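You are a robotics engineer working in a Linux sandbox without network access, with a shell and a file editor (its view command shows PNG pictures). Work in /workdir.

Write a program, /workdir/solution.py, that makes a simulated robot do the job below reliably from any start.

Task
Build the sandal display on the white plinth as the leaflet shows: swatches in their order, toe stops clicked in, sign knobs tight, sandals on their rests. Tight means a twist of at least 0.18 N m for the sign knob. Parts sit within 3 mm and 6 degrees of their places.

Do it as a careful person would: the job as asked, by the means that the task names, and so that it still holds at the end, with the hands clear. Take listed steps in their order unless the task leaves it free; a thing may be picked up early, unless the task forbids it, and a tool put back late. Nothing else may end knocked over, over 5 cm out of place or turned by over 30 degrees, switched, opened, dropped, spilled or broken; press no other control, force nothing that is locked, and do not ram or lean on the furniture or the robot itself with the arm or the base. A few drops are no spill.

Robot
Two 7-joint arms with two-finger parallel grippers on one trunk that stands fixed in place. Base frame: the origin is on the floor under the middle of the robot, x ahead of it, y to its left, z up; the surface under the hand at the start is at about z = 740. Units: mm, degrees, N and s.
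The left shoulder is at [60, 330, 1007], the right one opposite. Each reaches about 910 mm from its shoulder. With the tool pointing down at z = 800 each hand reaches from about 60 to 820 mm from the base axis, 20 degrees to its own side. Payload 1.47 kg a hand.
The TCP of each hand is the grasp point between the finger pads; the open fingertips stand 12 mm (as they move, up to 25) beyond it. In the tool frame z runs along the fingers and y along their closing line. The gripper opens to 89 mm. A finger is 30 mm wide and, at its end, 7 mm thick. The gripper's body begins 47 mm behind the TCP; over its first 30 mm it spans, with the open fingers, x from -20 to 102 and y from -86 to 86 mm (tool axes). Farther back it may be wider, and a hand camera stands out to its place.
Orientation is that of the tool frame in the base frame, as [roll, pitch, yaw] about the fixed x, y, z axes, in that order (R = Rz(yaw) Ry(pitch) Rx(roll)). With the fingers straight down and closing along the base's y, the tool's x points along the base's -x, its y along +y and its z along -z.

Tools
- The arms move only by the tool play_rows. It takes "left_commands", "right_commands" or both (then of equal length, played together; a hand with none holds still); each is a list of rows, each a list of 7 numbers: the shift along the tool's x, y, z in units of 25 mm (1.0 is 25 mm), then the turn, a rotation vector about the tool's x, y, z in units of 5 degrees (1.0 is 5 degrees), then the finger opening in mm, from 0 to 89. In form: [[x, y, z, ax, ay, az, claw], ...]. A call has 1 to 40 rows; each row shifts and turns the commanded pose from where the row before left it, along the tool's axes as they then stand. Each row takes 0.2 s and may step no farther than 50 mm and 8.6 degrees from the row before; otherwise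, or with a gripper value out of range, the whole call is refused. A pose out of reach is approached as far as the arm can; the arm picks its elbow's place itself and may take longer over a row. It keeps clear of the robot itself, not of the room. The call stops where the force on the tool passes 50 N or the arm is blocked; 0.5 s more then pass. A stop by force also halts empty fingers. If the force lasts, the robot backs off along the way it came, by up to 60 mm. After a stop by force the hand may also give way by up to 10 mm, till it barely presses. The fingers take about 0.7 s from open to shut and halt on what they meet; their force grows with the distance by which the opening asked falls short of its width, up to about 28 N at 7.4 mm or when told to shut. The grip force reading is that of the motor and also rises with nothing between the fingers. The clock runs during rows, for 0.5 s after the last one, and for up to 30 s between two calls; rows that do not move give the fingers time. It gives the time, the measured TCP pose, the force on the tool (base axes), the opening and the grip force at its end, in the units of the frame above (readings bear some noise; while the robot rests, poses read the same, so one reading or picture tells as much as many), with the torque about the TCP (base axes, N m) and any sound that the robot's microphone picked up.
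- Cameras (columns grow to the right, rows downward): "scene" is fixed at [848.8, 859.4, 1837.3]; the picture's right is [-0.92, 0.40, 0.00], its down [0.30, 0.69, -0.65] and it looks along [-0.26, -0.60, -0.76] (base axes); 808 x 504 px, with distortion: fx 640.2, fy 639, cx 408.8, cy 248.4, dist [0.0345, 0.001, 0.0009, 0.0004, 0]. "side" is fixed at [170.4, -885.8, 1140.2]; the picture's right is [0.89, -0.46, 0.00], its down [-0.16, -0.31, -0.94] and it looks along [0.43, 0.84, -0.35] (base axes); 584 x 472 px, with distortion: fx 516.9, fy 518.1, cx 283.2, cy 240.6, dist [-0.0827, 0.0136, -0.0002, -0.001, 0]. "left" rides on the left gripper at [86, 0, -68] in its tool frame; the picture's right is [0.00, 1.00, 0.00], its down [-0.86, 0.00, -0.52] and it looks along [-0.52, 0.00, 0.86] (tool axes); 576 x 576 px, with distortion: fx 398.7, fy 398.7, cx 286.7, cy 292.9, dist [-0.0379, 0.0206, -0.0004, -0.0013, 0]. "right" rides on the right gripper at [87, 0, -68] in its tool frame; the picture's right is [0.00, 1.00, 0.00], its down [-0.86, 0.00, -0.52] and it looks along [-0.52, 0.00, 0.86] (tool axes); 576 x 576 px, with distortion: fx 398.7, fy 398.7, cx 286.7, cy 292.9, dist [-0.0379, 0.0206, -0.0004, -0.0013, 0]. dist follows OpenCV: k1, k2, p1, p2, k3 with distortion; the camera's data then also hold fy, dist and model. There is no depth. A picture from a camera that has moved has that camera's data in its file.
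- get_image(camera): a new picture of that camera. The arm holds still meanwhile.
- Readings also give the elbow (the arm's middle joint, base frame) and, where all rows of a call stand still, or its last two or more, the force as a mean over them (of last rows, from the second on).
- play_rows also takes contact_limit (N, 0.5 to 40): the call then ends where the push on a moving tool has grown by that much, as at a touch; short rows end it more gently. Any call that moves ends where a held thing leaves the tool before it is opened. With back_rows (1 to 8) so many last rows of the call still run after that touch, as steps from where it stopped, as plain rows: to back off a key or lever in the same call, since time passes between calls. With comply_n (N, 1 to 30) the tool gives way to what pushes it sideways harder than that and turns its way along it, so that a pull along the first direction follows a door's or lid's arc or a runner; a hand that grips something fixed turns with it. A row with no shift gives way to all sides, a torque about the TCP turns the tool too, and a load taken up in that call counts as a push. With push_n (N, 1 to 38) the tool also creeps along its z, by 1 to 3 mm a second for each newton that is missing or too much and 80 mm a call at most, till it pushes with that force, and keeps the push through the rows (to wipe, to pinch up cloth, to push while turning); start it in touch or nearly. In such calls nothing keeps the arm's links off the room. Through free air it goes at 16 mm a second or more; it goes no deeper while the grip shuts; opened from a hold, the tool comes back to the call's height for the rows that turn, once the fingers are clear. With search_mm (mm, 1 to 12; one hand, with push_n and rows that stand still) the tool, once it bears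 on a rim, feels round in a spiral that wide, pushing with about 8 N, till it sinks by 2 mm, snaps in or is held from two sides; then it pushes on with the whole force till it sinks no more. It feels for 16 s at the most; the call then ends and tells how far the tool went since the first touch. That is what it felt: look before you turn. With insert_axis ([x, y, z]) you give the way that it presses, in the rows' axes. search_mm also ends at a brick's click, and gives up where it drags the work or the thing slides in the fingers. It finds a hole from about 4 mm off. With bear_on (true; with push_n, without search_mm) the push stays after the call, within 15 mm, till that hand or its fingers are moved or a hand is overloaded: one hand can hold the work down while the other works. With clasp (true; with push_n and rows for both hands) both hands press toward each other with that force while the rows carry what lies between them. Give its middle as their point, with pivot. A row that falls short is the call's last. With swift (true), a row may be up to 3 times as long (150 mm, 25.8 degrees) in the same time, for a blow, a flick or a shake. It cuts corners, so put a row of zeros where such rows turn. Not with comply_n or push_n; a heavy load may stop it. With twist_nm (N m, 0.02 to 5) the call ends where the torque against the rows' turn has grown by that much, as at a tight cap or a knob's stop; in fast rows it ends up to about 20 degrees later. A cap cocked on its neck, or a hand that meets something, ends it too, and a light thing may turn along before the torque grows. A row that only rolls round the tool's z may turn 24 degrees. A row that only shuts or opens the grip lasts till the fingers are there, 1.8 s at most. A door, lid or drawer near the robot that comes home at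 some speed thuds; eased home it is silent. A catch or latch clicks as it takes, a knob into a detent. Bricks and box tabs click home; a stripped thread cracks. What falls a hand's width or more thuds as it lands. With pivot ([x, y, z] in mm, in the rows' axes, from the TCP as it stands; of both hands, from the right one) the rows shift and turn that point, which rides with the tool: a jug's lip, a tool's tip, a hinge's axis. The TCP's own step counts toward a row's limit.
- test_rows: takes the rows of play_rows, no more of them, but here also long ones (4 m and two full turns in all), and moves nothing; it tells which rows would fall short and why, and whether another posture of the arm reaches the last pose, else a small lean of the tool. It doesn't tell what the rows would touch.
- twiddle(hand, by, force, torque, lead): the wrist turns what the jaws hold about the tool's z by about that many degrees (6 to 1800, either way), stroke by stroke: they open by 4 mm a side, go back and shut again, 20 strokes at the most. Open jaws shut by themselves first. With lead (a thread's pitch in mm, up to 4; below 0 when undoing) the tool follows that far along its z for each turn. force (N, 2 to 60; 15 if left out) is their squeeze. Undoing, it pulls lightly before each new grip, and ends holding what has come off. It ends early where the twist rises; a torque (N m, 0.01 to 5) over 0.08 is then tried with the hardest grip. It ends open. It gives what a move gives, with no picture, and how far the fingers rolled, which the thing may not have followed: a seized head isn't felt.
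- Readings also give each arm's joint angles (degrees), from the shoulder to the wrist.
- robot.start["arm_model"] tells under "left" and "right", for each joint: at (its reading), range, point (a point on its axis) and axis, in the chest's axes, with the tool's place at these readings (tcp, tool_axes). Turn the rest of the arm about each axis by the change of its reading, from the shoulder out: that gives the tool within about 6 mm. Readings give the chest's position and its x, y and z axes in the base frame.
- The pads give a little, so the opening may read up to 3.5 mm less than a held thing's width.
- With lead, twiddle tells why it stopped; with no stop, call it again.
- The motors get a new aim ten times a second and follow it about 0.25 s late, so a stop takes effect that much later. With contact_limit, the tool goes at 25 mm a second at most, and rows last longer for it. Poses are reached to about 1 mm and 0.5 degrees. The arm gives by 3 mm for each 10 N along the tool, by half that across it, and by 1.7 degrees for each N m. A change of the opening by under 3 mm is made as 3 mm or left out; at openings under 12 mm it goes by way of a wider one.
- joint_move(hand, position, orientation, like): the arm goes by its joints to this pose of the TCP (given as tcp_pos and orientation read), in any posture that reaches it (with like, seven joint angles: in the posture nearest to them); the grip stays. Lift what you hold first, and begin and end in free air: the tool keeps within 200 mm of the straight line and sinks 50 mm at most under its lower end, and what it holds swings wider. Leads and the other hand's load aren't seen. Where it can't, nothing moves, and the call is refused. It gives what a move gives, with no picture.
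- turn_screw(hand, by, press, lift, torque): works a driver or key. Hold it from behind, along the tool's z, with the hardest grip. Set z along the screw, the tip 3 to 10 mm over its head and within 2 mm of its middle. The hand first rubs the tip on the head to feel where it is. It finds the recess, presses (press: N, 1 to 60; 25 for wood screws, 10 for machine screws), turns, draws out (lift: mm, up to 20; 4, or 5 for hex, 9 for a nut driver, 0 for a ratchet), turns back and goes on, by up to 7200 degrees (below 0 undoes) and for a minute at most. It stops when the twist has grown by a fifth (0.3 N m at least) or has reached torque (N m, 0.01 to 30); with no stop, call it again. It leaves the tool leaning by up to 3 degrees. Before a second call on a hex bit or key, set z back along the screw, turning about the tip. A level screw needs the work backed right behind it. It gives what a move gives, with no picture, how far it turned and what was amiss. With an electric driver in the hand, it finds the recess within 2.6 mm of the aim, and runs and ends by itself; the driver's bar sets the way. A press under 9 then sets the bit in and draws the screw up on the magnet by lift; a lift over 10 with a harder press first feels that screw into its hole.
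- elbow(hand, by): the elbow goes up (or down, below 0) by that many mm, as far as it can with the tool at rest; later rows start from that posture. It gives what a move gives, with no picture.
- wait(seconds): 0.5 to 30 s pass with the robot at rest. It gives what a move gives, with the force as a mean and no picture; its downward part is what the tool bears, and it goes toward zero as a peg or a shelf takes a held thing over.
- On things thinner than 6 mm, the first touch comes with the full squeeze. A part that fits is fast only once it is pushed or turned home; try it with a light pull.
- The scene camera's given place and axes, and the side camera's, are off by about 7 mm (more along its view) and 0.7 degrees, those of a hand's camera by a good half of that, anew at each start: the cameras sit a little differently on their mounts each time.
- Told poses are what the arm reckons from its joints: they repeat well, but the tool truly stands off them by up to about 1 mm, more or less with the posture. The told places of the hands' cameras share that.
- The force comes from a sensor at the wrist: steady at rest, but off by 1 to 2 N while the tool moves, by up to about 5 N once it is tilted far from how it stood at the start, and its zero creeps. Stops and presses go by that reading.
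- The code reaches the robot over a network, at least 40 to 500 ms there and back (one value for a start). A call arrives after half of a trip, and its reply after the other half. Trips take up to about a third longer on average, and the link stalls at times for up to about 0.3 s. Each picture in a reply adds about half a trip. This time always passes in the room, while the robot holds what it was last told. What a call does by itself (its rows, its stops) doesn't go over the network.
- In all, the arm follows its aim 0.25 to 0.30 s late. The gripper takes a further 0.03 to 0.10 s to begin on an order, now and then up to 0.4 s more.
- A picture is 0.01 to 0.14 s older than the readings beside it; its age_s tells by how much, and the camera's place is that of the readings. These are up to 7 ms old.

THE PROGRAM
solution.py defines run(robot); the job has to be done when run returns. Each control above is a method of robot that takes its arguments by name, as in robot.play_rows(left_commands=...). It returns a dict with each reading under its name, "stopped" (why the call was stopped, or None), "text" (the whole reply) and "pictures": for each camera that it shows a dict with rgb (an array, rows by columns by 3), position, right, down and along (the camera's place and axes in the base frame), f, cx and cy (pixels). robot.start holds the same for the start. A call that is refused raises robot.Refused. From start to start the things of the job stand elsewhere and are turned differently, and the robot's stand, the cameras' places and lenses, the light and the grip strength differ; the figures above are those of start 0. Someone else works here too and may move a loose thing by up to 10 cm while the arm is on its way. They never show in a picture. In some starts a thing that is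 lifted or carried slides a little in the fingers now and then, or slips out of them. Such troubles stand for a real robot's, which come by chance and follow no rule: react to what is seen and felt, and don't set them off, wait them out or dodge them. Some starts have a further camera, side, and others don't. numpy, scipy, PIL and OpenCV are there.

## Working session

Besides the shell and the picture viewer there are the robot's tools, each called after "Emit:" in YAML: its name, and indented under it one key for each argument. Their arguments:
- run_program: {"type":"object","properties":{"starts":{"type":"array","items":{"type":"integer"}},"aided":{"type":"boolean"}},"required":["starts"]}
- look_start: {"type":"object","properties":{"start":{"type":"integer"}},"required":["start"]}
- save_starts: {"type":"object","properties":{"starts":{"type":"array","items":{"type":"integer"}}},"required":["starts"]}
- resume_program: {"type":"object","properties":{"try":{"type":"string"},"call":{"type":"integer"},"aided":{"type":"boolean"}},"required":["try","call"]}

Start 0 reads:
t: 0.0
left_tcp_pos: [433.9, 160.6, 1022.2]
left_orientation: [180.0, 0.0, 180.0]
left_contact_force: [0.0, 0.0, 0.0]
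left_ft_torque: [0.0, 0.0, 0.0]
left_gripper_width: 88.8
left_finger_force: 0.0
left_joint angles: [39.6, -13.4, -13.8, 121.5, -3.3, 71.6, -152.7]
left_elbow: [53.9, 351.1, 1303.9]
right_tcp_pos: [431.8, -167.5, 1063.7]
right_orientation: [180.0, 0.1, -180.0]
right_contact_force: [0.0, 0.0, 0.0]
right_ft_torque: [0.0, 0.0, 0.0]
right_gripper_width: 88.8
right_finger_force: 0.1
right_joint angles: [84.6, -24.6, -49.7, 115.3, -18.8, 81.6, -139.6]
right_elbow: [90.8, -425.0, 1287.0]
chest position: [0.1, -0.1, 1006.9]
chest axes: [[1.0, 0.0004, 0.0], [-0.0004, 1.0, 0.0], [0.0, 0.0, 1.0]]
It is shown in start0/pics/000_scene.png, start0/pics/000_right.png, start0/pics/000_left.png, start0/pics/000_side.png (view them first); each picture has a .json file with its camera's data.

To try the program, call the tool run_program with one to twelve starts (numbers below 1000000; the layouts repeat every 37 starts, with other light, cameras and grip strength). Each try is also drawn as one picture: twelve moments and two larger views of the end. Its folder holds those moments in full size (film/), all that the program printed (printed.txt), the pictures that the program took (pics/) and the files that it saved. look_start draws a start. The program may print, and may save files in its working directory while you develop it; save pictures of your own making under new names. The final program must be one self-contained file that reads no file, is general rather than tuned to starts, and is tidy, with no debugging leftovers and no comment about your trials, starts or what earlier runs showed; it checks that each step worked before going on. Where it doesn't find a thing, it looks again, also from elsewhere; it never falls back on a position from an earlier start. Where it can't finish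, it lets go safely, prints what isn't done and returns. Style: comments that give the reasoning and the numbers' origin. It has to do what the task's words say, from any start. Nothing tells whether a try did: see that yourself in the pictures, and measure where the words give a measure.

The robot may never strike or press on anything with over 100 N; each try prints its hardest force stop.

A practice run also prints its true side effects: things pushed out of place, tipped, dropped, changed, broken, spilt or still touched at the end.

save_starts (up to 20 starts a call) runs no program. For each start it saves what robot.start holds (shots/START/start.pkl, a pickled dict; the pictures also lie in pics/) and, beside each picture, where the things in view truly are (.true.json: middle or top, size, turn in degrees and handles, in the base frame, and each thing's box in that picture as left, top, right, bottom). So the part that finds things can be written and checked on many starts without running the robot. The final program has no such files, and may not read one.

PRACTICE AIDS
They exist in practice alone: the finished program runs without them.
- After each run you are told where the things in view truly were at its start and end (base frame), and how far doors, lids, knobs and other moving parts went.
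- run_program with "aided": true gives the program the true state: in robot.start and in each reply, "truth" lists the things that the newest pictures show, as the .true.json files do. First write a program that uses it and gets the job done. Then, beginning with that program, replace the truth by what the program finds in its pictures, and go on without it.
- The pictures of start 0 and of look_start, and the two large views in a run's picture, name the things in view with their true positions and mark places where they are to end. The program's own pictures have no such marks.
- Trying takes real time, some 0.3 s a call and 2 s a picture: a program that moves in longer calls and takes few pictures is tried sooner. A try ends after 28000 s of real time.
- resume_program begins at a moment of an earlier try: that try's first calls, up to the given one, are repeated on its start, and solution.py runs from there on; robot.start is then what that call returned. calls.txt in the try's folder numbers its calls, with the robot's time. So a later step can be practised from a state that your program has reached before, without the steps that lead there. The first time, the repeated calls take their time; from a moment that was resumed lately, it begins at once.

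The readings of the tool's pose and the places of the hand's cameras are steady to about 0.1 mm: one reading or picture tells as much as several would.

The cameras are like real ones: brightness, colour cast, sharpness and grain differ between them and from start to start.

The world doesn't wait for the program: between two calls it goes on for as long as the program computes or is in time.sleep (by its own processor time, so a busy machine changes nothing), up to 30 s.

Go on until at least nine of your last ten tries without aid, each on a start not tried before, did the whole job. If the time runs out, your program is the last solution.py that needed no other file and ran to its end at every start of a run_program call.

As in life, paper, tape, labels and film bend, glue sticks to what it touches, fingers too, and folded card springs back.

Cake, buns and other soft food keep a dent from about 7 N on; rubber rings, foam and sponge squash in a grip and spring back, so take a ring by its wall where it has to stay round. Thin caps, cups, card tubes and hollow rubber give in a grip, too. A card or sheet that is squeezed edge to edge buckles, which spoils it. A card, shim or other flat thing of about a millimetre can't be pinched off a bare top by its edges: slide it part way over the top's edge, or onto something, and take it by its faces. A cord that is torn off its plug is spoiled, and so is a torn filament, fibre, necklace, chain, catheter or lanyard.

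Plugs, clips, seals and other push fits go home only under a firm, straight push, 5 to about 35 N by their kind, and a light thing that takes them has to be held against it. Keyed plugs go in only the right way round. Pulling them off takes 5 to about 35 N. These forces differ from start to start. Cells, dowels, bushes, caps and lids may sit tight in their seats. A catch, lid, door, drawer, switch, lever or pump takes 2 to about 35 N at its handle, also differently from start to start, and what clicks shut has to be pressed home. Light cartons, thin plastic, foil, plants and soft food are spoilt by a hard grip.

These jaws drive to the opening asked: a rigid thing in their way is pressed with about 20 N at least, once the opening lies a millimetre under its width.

```bash
cd /workdir; ls -laR . | head -60; for f in start0/pics/*.json; do echo $f; cat $f; echo; done; nproc; free -g; python3 -c "import sys,cv2,scipy,numpy;print(sys.version,cv2.__version__,scipy.__version__,numpy.__version__)"
```

```text
.:
total 16
drwxr-xr-x  4 agent agent 4096 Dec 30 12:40 .
drwxr-xr-x 22 root  root  4096 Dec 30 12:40 ..
drwxr-xr-x  2 agent agent 4096 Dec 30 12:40 pics
drwxr-xr-x  3 agent agent 4096 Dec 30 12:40 start0

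./pics:
total 8
drwxr-xr-x 2 agent agent 4096 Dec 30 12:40 .
drwxr-xr-x 4 agent agent 4096 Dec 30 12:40 ..

./start0:
total 12
drwxr-xr-x 3 agent agent 4096 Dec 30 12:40 .
drwxr-xr-x 4 agent agent 4096 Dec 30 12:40 ..
drwxr-xr-x 2 agent agent 4096 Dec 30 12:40 pics

./start0/pics:
total 1968
drwxr-xr-x 2 agent agent   4096 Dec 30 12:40 .
drwxr-xr-x 3 agent agent   4096 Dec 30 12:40 ..
-rw-r--r-- 1 agent agent    273 Jan  1  1970 000_left.json
-rw-r--r-- 1 agent agent 443306 Jan  1  1970 000_left.png
-rw-r--r-- 1 agent agent    274 Jan  1  1970 000_right.json
-rw-r--r-- 1 agent agent 476577 Jan  1  1970 000_right.png
-rw-r--r-- 1 agent agent    272 Jan  1  1970 000_scene.json
-rw-r--r-- 1 agent agent 624815 Jan  1  1970 000_scene.png
-rw-r--r-- 1 agent agent    276 Jan  1  1970 000_side.json
-rw-r--r-- 1 agent agent 435724 Jan  1  1970 000_side.png
start0/pics/000_left.json
{"position": [347.2, 159.8, 1090.5], "right": [0.0007, 1.0, 0.0006], "down": [0.8556, -0.0009, 0.5178], "along": [0.5178, 0.0001, -0.8556], "f": 398.7, "cx": 286.7, "cy": 292.9, "fy": 398.7, "dist": [-0.0379, 0.0206, -0.0004, -0.0013, 0], "model": "radial", "age_s": 0.094}
start0/pics/000_right.json
{"position": [345.0, -166.4, 1131.1], "right": [0.0011, 1.0, 0.0009], "down": [0.8549, -0.0014, 0.5189], "along": [0.5189, 0.0001, -0.8549], "f": 398.7, "cx": 286.7, "cy": 292.9, "fy": 398.7, "dist": [-0.0379, 0.0206, -0.0004, -0.0013, 0], "model": "radial", "age_s": 0.068}
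start0/pics/000_scene.json
{"position": [848.8, 859.4, 1837.3], "right": [-0.9158, 0.4015, 0.0], "down": [0.3035, 0.6922, -0.6548], "along": [-0.2629, -0.5997, -0.7558], "f": 640.2, "cx": 408.8, "cy": 248.4, "fy": 639.0, "dist": [0.0345, 0.001, 0.0009, 0.0004, 0], "model": "radial", "age_s": 0.081}
start0/pics/000_side.json
{"position": [170.4, -885.8, 1140.2], "right": [0.8904, -0.4552, 0.0], "down": [-0.1572, -0.3075, -0.9385], "along": [0.4272, 0.8356, -0.3454], "f": 516.9, "cx": 283.2, "cy": 240.6, "fy": 518.1, "dist": [-0.0827, 0.0136, -0.0002, -0.001, 0], "model": "radial", "age_s": 0.079}
2
               total        used        free      shared  buff/cache   available
Mem:               3           0           3           0           0           3
Swap:              0           0           0
3.13.15 (main, Aug  5 2026, 12:25:43) [GCC 15.3.0] 4.12.0 1.16.1 2.3.5
```

View /workdir/start0/pics/000_scene.png

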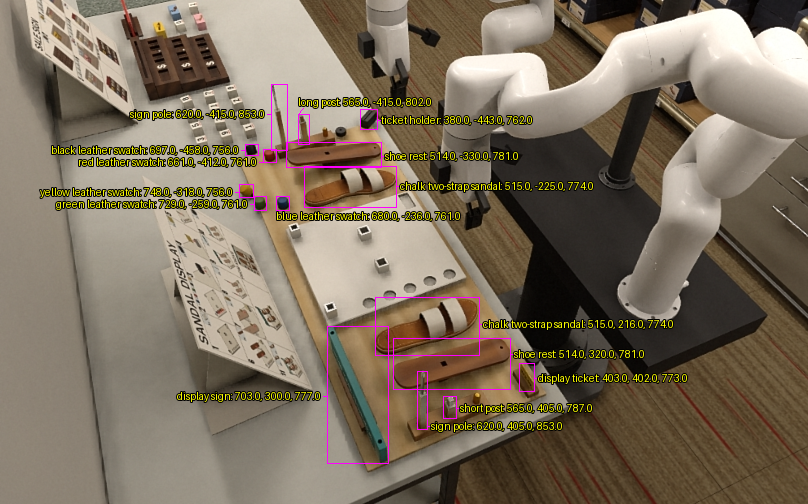

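View /workdir/start0/pics/000_right.png

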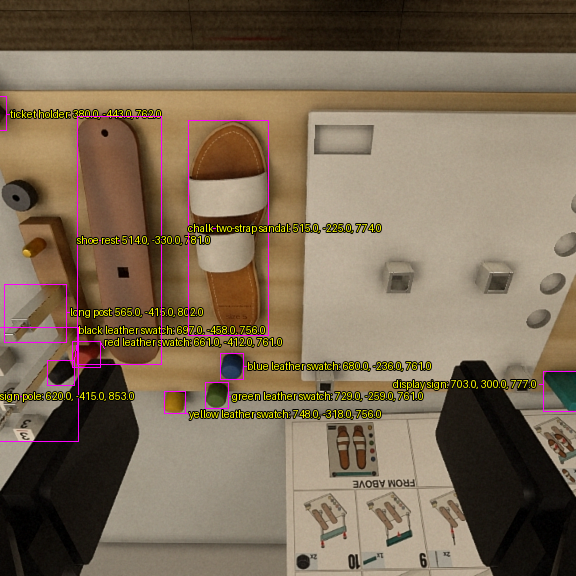

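View /workdir/start0/pics/000_left.png

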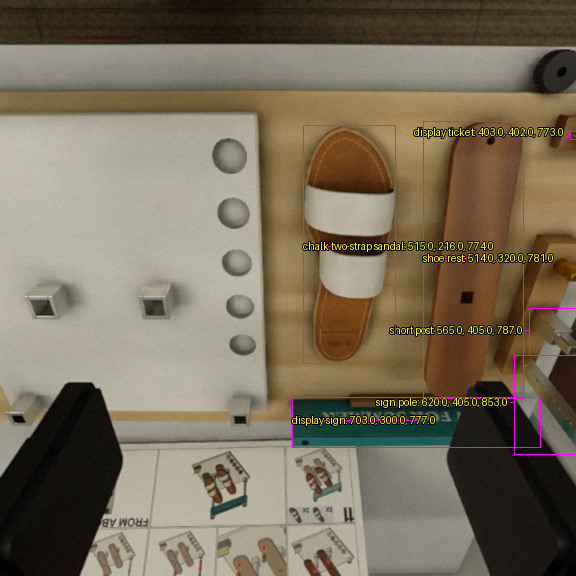

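View /workdir/start0/pics/000_side.png

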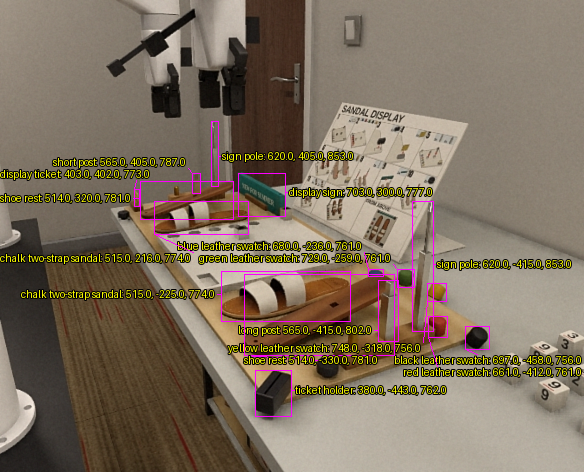

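Emit:
save_starts:
  starts: [0,1,2,3,4,5,6,7,8,9,10,11,12,13,14,15,16,17,18,19]

```text
shots/0: start.pkl, pics/000_scene.true.json, pics/000_right.true.json, pics/000_left.true.json, pics/000_side.true.json
shots/1: start.pkl, pics/000_scene.true.json, pics/000_right.true.json, pics/000_left.true.json, pics/000_side.true.json
shots/2: start.pkl, pics/000_scene.true.json, pics/000_right.true.json, pics/000_left.true.json, pics/000_side.true.json
shots/3: start.pkl, pics/000_scene.true.json, pics/000_right.true.json, pics/000_left.true.json, pics/000_side.true.json
shots/4: start.pkl, pics/000_scene.true.json, pics/000_right.true.json, pics/000_left.true.json, pics/000_side.true.json
shots/5: start.pkl, pics/000_scene.true.json, pics/000_right.true.json, pics/000_left.true.json, pics/000_side.true.json
shots/6: start.pkl, pics/000_scene.true.json, pics/000_right.true.json, pics/000_left.true.json, pics/000_side.true.json
shots/7: start.pkl, pics/000_scene.true.json, pics/000_right.true.json, pics/000_left.true.json, pics/000_side.true.json
shots/8: start.pkl, pics/000_scene.true.json, pics/000_right.true.json, pics/000_left.true.json, pics/000_side.true.json
shots/9: start.pkl, pics/000_scene.true.json, pics/000_right.true.json, pics/000_left.true.json, pics/000_side.true.json
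shots/10: start.pkl, pics/000_scene.true.json, pics/000_right.true.json, pics/000_left.true.json, pics/000_side.true.json
shots/11: start.pkl, pics/000_scene.true.json, pics/000_right.true.json, pics/000_left.true.json, pics/000_side.true.json
shots/12: start.pkl, pics/000_scene.true.json, pics/000_right.true.json, pics/000_left.true.json, pics/000_side.true.json
shots/13: start.pkl, pics/000_scene.true.json, pics/000_right.true.json, pics/000_left.true.json, pics/000_side.true.json
shots/14: start.pkl, pics/000_scene.true.json, pics/000_right.true.json, pics/000_left.true.json, pics/000_side.true.json
shots/15: start.pkl, pics/000_scene.true.json, pics/000_right.true.json, pics/000_left.true.json, pics/000_side.true.json
shots/16: start.pkl, pics/000_scene.true.json, pics/000_right.true.json, pics/000_left.true.json, pics/000_side.true.json
shots/17: start.pkl, pics/000_scene.true.json, pics/000_right.true.json, pics/000_left.true.json, pics/000_side.true.json
shots/18: start.pkl, pics/000_scene.true.json, pics/000_right.true.json, pics/000_left.true.json, pics/000_side.true.json
shots/19: start.pkl, pics/000_scene.true.json, pics/000_right.true.json, pics/000_left.true.json, pics/000_side.true.json
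```

```bash
cd /workdir; ls -R shots | head -40; for f in shots/0/pics/*.true.json; do echo $f; cat $f; echo; done
```

```text
shots:
0
1
10
11
12
13
14
15
16
17
18
19
2
3
4
5
6
7
8
9

shots/0:
pics
start.pkl

shots/0/pics:
000_left.json
000_left.png
000_left.true.json
000_right.json
000_right.png
000_right.true.json
000_scene.json
000_scene.png
000_scene.true.json
000_side.json
000_side.png
000_side.true.json

shots/0/pics/000_left.true.json
{"time_s": 0.0, "things": [{"name": "yellow leather swatch", "centre": [748.0, -318.0, 756.0], "size": [26.0, 26.0, 24.0], "yaw": -67.0, "tilt": 27, "foot_top_z": [737.0, 775.0]}, {"name": "black leather swatch", "centre": [697.0, -458.0, 756.0], "size": [26.0, 26.0, 24.0], "yaw": -175.0, "tilt": 28, "foot_top_z": [739.0, 774.0]}, {"name": "green leather swatch", "centre": [729.0, -259.0, 761.0], "size": [26.0, 26.0, 24.0], "yaw": 122.0, "tilt": 0, "foot_top_z": [749.0, 773.0]}, {"name": "red leather swatch", "centre": [661.0, -412.0, 761.0], "size": [26.0, 26.0, 24.0], "yaw": -15.0, "tilt": 0, "foot_top_z": [749.0, 773.0]}, {"name": "blue leather swatch", "centre": [680.0, -236.0, 761.0], "size": [26.0, 26.0, 24.0], "yaw": 175.0, "tilt": 0, "foot_top_z": [749.0, 773.0]}, {"name": "ticket holder", "centre": [380.0, -443.0, 762.0], "size": [50.0, 24.0, 26.0], "yaw": -142.0, "tilt": 0, "foot_top_z": [749.0, 775.0]}, {"name": "display ticket", "centre": [403.0, 402.0, 773.0], "size": [44.0, 2.0, 42.0], "yaw": -90.0, "tilt": 3, "foot_top_z": [752.0, 794.0], "box": [570, 131, 581, 139]}, {"name": "short post", "centre": [565.0, 405.0, 787.0], "size": [16.0, 16.0, 73.0], "yaw": 90.0, "tilt": 0, "foot_top_z": [751.0, 824.0], "box": [529, 308, 581, 355]}, {"name": "shoe rest", "centre": [514.0, 320.0, 781.0], "size": [240.0, 54.0, 47.0],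 "yaw": -180.0, "tilt": 3, "foot_top_z": [751.0, 810.0], "box": [423, 121, 523, 398]}, {"name": "sign pole", "centre": [620.0, 405.0, 853.0], "size": [12.0, 12.0, 205.0], "yaw": 90.0, "tilt": 0, "foot_top_z": [751.0, 956.0], "box": [514, 355, 581, 454]}, {"name": "chalk two-strap sandal", "centre": [515.0, 216.0, 774.0], "size": [230.0, 78.0, 51.0], "yaw": -180.0, "tilt": 0, "foot_top_z": [749.0, 800.0], "box": [303, 125, 395, 363]}, {"name": "long post", "centre": [565.0, -415.0, 802.0], "size": [16.0, 16.0, 103.0], "yaw": 90.0, "tilt": 0, "foot_top_z": [751.0, 854.0]}, {"name": "shoe rest", "centre": [514.0, -330.0, 781.0], "size": [240.0, 54.0, 47.0], "yaw": -180.0, "tilt": 3, "foot_top_z": [751.0, 810.0]}, {"name": "sign pole", "centre": [620.0, -415.0, 853.0], "size": [12.0, 12.0, 205.0], "yaw": 90.0, "tilt": 0, "foot_top_z": [751.0, 956.0]}, {"name": "chalk two-strap sandal", "centre": [515.0, -225.0, 774.0], "size": [230.0, 78.0, 51.0], "yaw": -180.0, "tilt": 0, "foot_top_z": [749.0, 800.0]}, {"name": "display sign", "centre": [703.0, 300.0, 777.0], "size": [264.0, 14.0, 56.0], "yaw": -90.0, "tilt": 0, "foot_top_z": [749.0, 805.0], "box": [292, 397, 540, 447]}]}
shots/0/pics/000_right.true.json
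{"time_s": 0.0, "things": [{"name": "yellow leather swatch", "centre": [748.0, -318.0, 756.0], "size": [26.0, 26.0, 24.0], "yaw": -67.0, "tilt": 27, "foot_top_z": [737.0, 775.0], "box": [164, 391, 185, 413]}, {"name": "black leather swatch", "centre": [697.0, -458.0, 756.0], "size": [26.0, 26.0, 24.0], "yaw": -175.0, "tilt": 28, "foot_top_z": [739.0, 774.0], "box": [47, 360, 74, 385]}, {"name": "green leather swatch", "centre": [729.0, -259.0, 761.0], "size": [26.0, 26.0, 24.0], "yaw": 122.0, "tilt": 0, "foot_top_z": [749.0, 773.0], "box": [205, 382, 228, 408]}, {"name": "red leather swatch", "centre": [661.0, -412.0, 761.0], "size": [26.0, 26.0, 24.0], "yaw": -15.0, "tilt": 0, "foot_top_z": [749.0, 773.0], "box": [72, 341, 100, 367]}, {"name": "blue leather swatch", "centre": [680.0, -236.0, 761.0], "size": [26.0, 26.0, 24.0], "yaw": 175.0, "tilt": 0, "foot_top_z": [749.0, 773.0], "box": [220, 353, 243, 379]}, {"name": "ticket holder", "centre": [380.0, -443.0, 762.0], "size": [50.0, 24.0, 26.0], "yaw": -142.0, "tilt": 0, "foot_top_z": [749.0, 775.0], "box": [-9, 96, 6, 130]}, {"name": "display ticket", "centre": [403.0, 402.0, 773.0], "size": [44.0, 2.0, 42.0], "yaw": -90.0, "tilt": 3, "foot_top_z": [752.0, 794.0]}, {"name": "short post", "centre": [565.0, 405.0, 787.0], "size": [16.0, 16.0, 73.0], "yaw": 90.0, "tilt": 0, "foot_top_z": [751.0, 824.0]}, {"name": "shoe rest", "centre": [514.0, 320.0, 781.0], "size": [240.0, 54.0, 47.0], "yaw": -180.0, "tilt": 3, "foot_top_z": [751.0, 810.0]}, {"name": "sign pole", "centre": [620.0, 405.0, 853.0], "size": [12.0, 12.0, 205.0], "yaw": 90.0, "tilt": 0, "foot_top_z": [751.0, 956.0]}, {"name": "chalk two-strap sandal", "centre": [515.0, 216.0, 774.0], "size": [230.0, 78.0, 51.0], "yaw": -180.0, "tilt": 0, "foot_top_z": [749.0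, 800.0]}, {"name": "long post", "centre": [565.0, -415.0, 802.0], "size": [16.0, 16.0, 103.0], "yaw": 90.0, "tilt": 0, "foot_top_z": [751.0, 854.0], "box": [4, 284, 66, 342]}, {"name": "shoe rest", "centre": [514.0, -330.0, 781.0], "size": [240.0, 54.0, 47.0], "yaw": -180.0, "tilt": 3, "foot_top_z": [751.0, 810.0], "box": [77, 116, 161, 364]}, {"name": "sign pole", "centre": [620.0, -415.0, 853.0], "size": [12.0, 12.0, 205.0], "yaw": 90.0, "tilt": 0, "foot_top_z": [751.0, 956.0], "box": [-10, 327, 78, 441]}, {"name": "chalk two-strap sandal", "centre": [515.0, -225.0, 774.0], "size": [230.0, 78.0, 51.0], "yaw": -180.0, "tilt": 0, "foot_top_z": [749.0, 800.0], "box": [188, 120, 268, 335]}, {"name": "display sign", "centre": [703.0, 300.0, 777.0], "size": [264.0, 14.0, 56.0], "yaw": -90.0, "tilt": 0, "foot_top_z": [749.0, 805.0], "box": [543, 371, 581, 411]}]}
shots/0/pics/000_scene.true.json
{"time_s": 0.0, "things": [{"name": "yellow leather swatch", "centre": [748.0, -318.0, 756.0], "size": [26.0, 26.0, 24.0], "yaw": -67.0, "tilt": 27, "foot_top_z": [737.0, 775.0], "box": [239, 184, 253, 197]}, {"name": "black leather swatch", "centre": [697.0, -458.0, 756.0], "size": [26.0, 26.0, 24.0], "yaw": -175.0, "tilt": 28, "foot_top_z": [739.0, 774.0], "box": [245, 144, 258, 155]}, {"name": "green leather swatch", "centre": [729.0, -259.0, 761.0], "size": [26.0, 26.0, 24.0], "yaw": 122.0, "tilt": 0, "foot_top_z": [749.0, 773.0], "box": [254, 196, 266, 210]}, {"name": "red leather swatch", "centre": [661.0, -412.0, 761.0], "size": [26.0, 26.0, 24.0], "yaw": -15.0, "tilt": 0, "foot_top_z": [749.0, 773.0], "box": [263, 149, 276, 162]}, {"name": "blue leather swatch", "centre": [680.0, -236.0, 761.0], "size": [26.0, 26.0, 24.0], "yaw": 175.0, "tilt": 0, "foot_top_z": [749.0, 773.0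], "box": [276, 196, 289, 210]}, {"name": "ticket holder", "centre": [380.0, -443.0, 762.0], "size": [50.0, 24.0, 26.0], "yaw": -142.0, "tilt": 0, "foot_top_z": [749.0, 775.0], "box": [360, 109, 377, 129]}, {"name": "display ticket", "centre": [403.0, 402.0, 773.0], "size": [44.0, 2.0, 42.0], "yaw": -90.0, "tilt": 3, "foot_top_z": [752.0, 794.0], "box": [519, 363, 534, 391]}, {"name": "short post", "centre": [565.0, 405.0, 787.0], "size": [16.0, 16.0, 73.0], "yaw": 90.0, "tilt": 0, "foot_top_z": [751.0, 824.0], "box": [443, 396, 456, 418]}, {"name": "shoe rest", "centre": [514.0, 320.0, 781.0], "size": [240.0, 54.0, 47.0], "yaw": -180.0, "tilt": 3, "foot_top_z": [751.0, 810.0], "box": [393, 338, 510, 389]}, {"name": "sign pole", "centre": [620.0, 405.0, 853.0], "size": [12.0, 12.0, 205.0], "yaw": 90.0, "tilt": 0, "foot_top_z": [751.0, 956.0], "box": [417, 371, 427, 429]}, {"name": "chalk two-strap sandal", "centre": [515.0, 216.0, 774.0], "size": [230.0, 78.0, 51.0], "yaw": -180.0, "tilt": 0, "foot_top_z": [749.0, 800.0], "box": [375, 297, 479, 355]}, {"name": "long post", "centre": [565.0, -415.0, 802.0], "size": [16.0, 16.0, 103.0], "yaw": 90.0, "tilt": 0, "foot_top_z": [751.0, 854.0], "box": [298, 114, 309, 144]}, {"name": "shoe rest", "centre": [514.0, -330.0, 781.0], "size": [240.0, 54.0, 47.0], "yaw": -180.0, "tilt": 3, "foot_top_z": [751.0, 810.0], "box": [286, 142, 381, 167]}, {"name": "sign pole", "centre": [620.0, -415.0, 853.0], "size": [12.0, 12.0, 205.0], "yaw": 90.0, "tilt": 0, "foot_top_z": [751.0, 956.0], "box": [271, 84, 287, 150]}, {"name": "chalk two-strap sandal", "centre": [515.0, -225.0, 774.0], "size": [230.0, 78.0, 51.0], "yaw": -180.0, "tilt": 0, "foot_top_z": [749.0, 800.0], "box": [304, 166, 396, 207]}, {"name": "display sign", "centre": [703.0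, 300.0, 777.0], "size": [264.0, 14.0, 56.0], "yaw": -90.0, "tilt": 0, "foot_top_z": [749.0, 805.0], "box": [327, 326, 388, 463]}]}
shots/0/pics/000_side.true.json
{"time_s": 0.0, "things": [{"name": "yellow leather swatch", "centre": [748.0, -318.0, 756.0], "size": [26.0, 26.0, 24.0], "yaw": -67.0, "tilt": 27, "foot_top_z": [737.0, 775.0], "box": [427, 283, 446, 301]}, {"name": "black leather swatch", "centre": [697.0, -458.0, 756.0], "size": [26.0, 26.0, 24.0], "yaw": -175.0, "tilt": 28, "foot_top_z": [739.0, 774.0], "box": [465, 326, 489, 349]}, {"name": "green leather swatch", "centre": [729.0, -259.0, 761.0], "size": [26.0, 26.0, 24.0], "yaw": 122.0, "tilt": 0, "foot_top_z": [749.0, 773.0], "box": [397, 269, 414, 287]}, {"name": "red leather swatch", "centre": [661.0, -412.0, 761.0], "size": [26.0, 26.0, 24.0], "yaw": -15.0, "tilt": 0, "foot_top_z": [749.0, 773.0], "box": [428, 316, 447, 337]}, {"name": "blue leather swatch", "centre": [680.0, -236.0, 761.0], "size": [26.0, 26.0, 24.0], "yaw": 175.0, "tilt": 0, "foot_top_z": [749.0, 773.0], "box": [368, 269, 383, 276]}, {"name": "ticket holder", "centre": [380.0, -443.0, 762.0], "size": [50.0, 24.0, 26.0], "yaw": -142.0, "tilt": 0, "foot_top_z": [749.0, 775.0], "box": [255, 370, 291, 416]}, {"name": "display ticket", "centre": [403.0, 402.0, 773.0], "size": [44.0, 2.0, 42.0], "yaw": -90.0, "tilt": 3, "foot_top_z": [752.0, 794.0], "box": [134, 189, 139, 206]}, {"name": "short post", "centre": [565.0, 405.0, 787.0], "size": [16.0, 16.0, 73.0], "yaw": 90.0, "tilt": 0, "foot_top_z": [751.0, 824.0], "box": [192, 173, 200, 193]}, {"name": "shoe rest", "centre": [514.0, 320.0, 781.0], "size": [240.0, 54.0, 47.0], "yaw": -180.0, "tilt": 3, "foot_top_z": [751.0, 810.0], "box": [140, 181, 233, 219]}, {"name": "sign pole", "centre":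 [620.0, 405.0, 853.0], "size": [12.0, 12.0, 205.0], "yaw": 90.0, "tilt": 0, "foot_top_z": [751.0, 956.0], "box": [211, 121, 218, 186]}, {"name": "chalk two-strap sandal", "centre": [515.0, 216.0, 774.0], "size": [230.0, 78.0, 51.0], "yaw": -180.0, "tilt": 0, "foot_top_z": [749.0, 800.0], "box": [154, 201, 248, 234]}, {"name": "long post", "centre": [565.0, -415.0, 802.0], "size": [16.0, 16.0, 103.0], "yaw": 90.0, "tilt": 0, "foot_top_z": [751.0, 854.0], "box": [378, 280, 398, 341]}, {"name": "shoe rest", "centre": [514.0, -330.0, 781.0], "size": [240.0, 54.0, 47.0], "yaw": -180.0, "tilt": 3, "foot_top_z": [751.0, 810.0], "box": [244, 274, 394, 355]}, {"name": "sign pole", "centre": [620.0, -415.0, 853.0], "size": [12.0, 12.0, 205.0], "yaw": 90.0, "tilt": 0, "foot_top_z": [751.0, 956.0], "box": [412, 201, 433, 331]}, {"name": "chalk two-strap sandal", "centre": [515.0, -225.0, 774.0], "size": [230.0, 78.0, 51.0], "yaw": -180.0, "tilt": 0, "foot_top_z": [749.0, 800.0], "box": [221, 271, 350, 321]}, {"name": "display sign", "centre": [703.0, 300.0, 777.0], "size": [264.0, 14.0, 56.0], "yaw": -90.0, "tilt": 0, "foot_top_z": [749.0, 805.0], "box": [238, 173, 285, 216]}]}
```

```bash
cd /workdir; python3 - <<'E'
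import pickle,json,numpy as np
d=pickle.load(open('shots/0/start.pkl','rb'))
for k,v in d.items():
    if k=='pictures':
        for c,p in v.items(): print(c,{a:(b.shape if a=='rgb' else b) for a,b in p.items()})
    else: print(k,':',v)
E
```

```text
stopped : None
text : t: 0.0
left_tcp_pos: [433.9, 160.6, 1022.2]
left_orientation: [180.0, 0.0, 180.0]
left_contact_force: [0.0, 0.0, 0.0]
left_ft_torque: [0.0, 0.0, 0.0]
left_gripper_width: 88.8
left_finger_force: 0.0
left_joint angles: [39.6, -13.4, -13.8, 121.5, -3.3, 71.6, -152.7]
left_elbow: [53.9, 351.1, 1303.9]
right_tcp_pos: [431.8, -167.5, 1063.7]
right_orientation: [180.0, 0.1, -180.0]
right_contact_force: [0.0, 0.0, 0.0]
right_ft_torque: [0.0, 0.0, 0.0]
right_gripper_width: 88.8
right_finger_force: 0.1
right_joint angles: [84.6, -24.6, -49.7, 115.3, -18.8, 81.6, -139.6]
right_elbow: [90.8, -425.0, 1287.0]
chest position: [0.1, -0.1, 1006.9]
chest axes: [[1.0, 0.0004, 0.0], [-0.0004, 1.0, 0.0], [0.0, 0.0, 1.0]]
t : 0.0
left_tcp_pos : [433.9, 160.6, 1022.2]
left_orientation : [180.0, 0.0, 180.0]
left_contact_force : [0.0, 0.0, 0.0]
left_ft_torque : [0.0, 0.0, 0.0]
left_gripper_width : 88.8
left_finger_force : 0.0
left_joint angles : [39.6, -13.4, -13.8, 121.5, -3.3, 71.6, -152.7]
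left_elbow : [53.9, 351.1, 1303.9]
right_tcp_pos : [431.8, -167.5, 1063.7]
right_orientation : [180.0, 0.1, -180.0]
right_contact_force : [0.0, 0.0, 0.0]
right_ft_torque : [0.0, 0.0, 0.0]
right_gripper_width : 88.8
right_finger_force : 0.1
right_joint angles : [84.6, -24.6, -49.7, 115.3, -18.8, 81.6, -139.6]
right_elbow : [90.8, -425.0, 1287.0]
chest position : [0.1, -0.1, 1006.9]
chest axes : [[1.0, 0.0004, 0.0], [-0.0004, 1.0, 0.0], [0.0, 0.0, 1.0]]
scene {'position': array([ 848.8,  859.4, 1837.3]), 'right': array([-0.9158,  0.4015,  0.    ]), 'down': array([ 0.3035,  0.6922, -0.6548]), 'along': array([-0.2629, -0.5997, -0.7558]), 'f': 640.2, 'cx': 408.8, 'cy': 248.4, 'fy': 639.0, 'dist': array([0.0345, 0.001 , 0.0009, 0.0004, 0.    ]), 'model': 'radial', 'age_s': 0.081, 'rgb': (504, 808, 3)}
right {'position': array([ 345. , -166.4, 1131.1]), 'right': array([1.1e-03, 1.0e+00, 9.0e-04]), 'down': array([ 0.8549, -0.0014,  0.5189]), 'along': array([ 5.189e-01,  1.000e-04, -8.549e-01]), 'f': 398.7, 'cx': 286.7, 'cy': 292.9, 'fy': 398.7, 'dist': array([-0.0379,  0.0206, -0.0004, -0.0013,  0.    ]), 'model': 'radial', 'age_s': 0.068, 'rgb': (576, 576, 3)}
left {'position': array([ 347.2,  159.8, 1090.5]), 'right': array([7.e-04, 1.e+00, 6.e-04]), 'down': array([ 0.8556, -0.0009,  0.5178]), 'along': array([ 5.178e-01,  1.000e-04, -8.556e-01]), 'f': 398.7, 'cx': 286.7, 'cy': 292.9, 'fy': 398.7, 'dist': array([-0.0379,  0.0206, -0.0004, -0.0013,  0.    ]), 'model': 'radial', 'age_s': 0.094, 'rgb': (576, 576, 3)}
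side {'position': array([ 170.4, -885.8, 1140.2]), 'right': array([ 0.8904, -0.4552,  0.    ]), 'down': array([-0.1572, -0.3075, -0.9385]), 'along': array([ 0.4272,  0.8356, -0.3454]), 'f': 516.9, 'cx': 283.2, 'cy': 240.6, 'fy': 518.1, 'dist': array([-0.0827,  0.0136, -0.0002, -0.001 ,  0.    ]), 'model': 'radial', 'age_s': 0.079, 'rgb': (472, 584, 3)}
arm_model : {'left': {'at': [39.63, -13.43, -13.79, 121.47, -3.35, 71.62, -152.72], 'range': [[-175.0, 175.0], [-116.0, 118.0], [-175.0, 175.0], [-3.0, 181.0], [-175.0, 175.0], [-95.0, 178.0], [-175.0, 175.0]], 'point': [[60.0, 330.0, 0.0], [60.0, 330.0, 0.0], [7.6, 373.4, 285.0], [53.8, 351.4, 296.8], [366.5, 195.4, 262.2], [366.5, 195.4, 262.2], [434.0, 160.6, 165.2]], 'axis': [[0.0, 0.0, -1.0], [0.6378, 0.7702, 0.0], [0.1789, -0.1481, -0.9727], [0.4409, 0.8959, -0.0553], [-0.8436, 0.4346, 0.3154], [0.458, 0.8889, 0.0], [0.0001, -0.0001, 1.0]], 'slides': [False, False, False, False, False, False, False], 'tcp': [434.0, 160.6, 15.4], 'tool_axes': [[-1.0, -0.0003, 0.0001], [-0.0003, 1.0, 0.0001], [-0.0001, 0.0001, -1.0]]}, 'right': {'at': [84.59, -24.65, -49.71, 115.33, -18.8, 81.58, -139.57], 'range': [[-175.0, 175.0], [-116.0, 118.0], [-175.0, 175.0], [-3.0, 181.0], [-175.0, 175.0], [-95.0, 178.0], [-175.0, 175.0]], 'point': [[60.0, -330.0, 0.0], [60.0, -330.0, 0.0], [48.5, -451.6, 266.3], [91.3, -424.7, 280.5], [373.5, -217.1, 303.3], [373.5, -217.1, 303.3], [431.5, -167.8, 206.4]], 'axis': [[0.0, 0.0, 1.0], [-0.9955, 0.0943, 0.0], [-0.0393, -0.4151, 0.9089], [-0.5784, 0.7512, 0.3181], [0.7533, 0.6415, -0.1452], [-0.6484, 0.7613, -0.0009], [0.0015, 0.0001, -1.0]], 'slides': [False, False, False, False, False, False, False], 'tcp': [431.7, -167.7, 56.6], 'tool_axes': [[-1.0, 0.0001, -0.0015], [0.0001, 1.0, 0.0001], [0.0015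, 0.0001, -1.0]]}}
```

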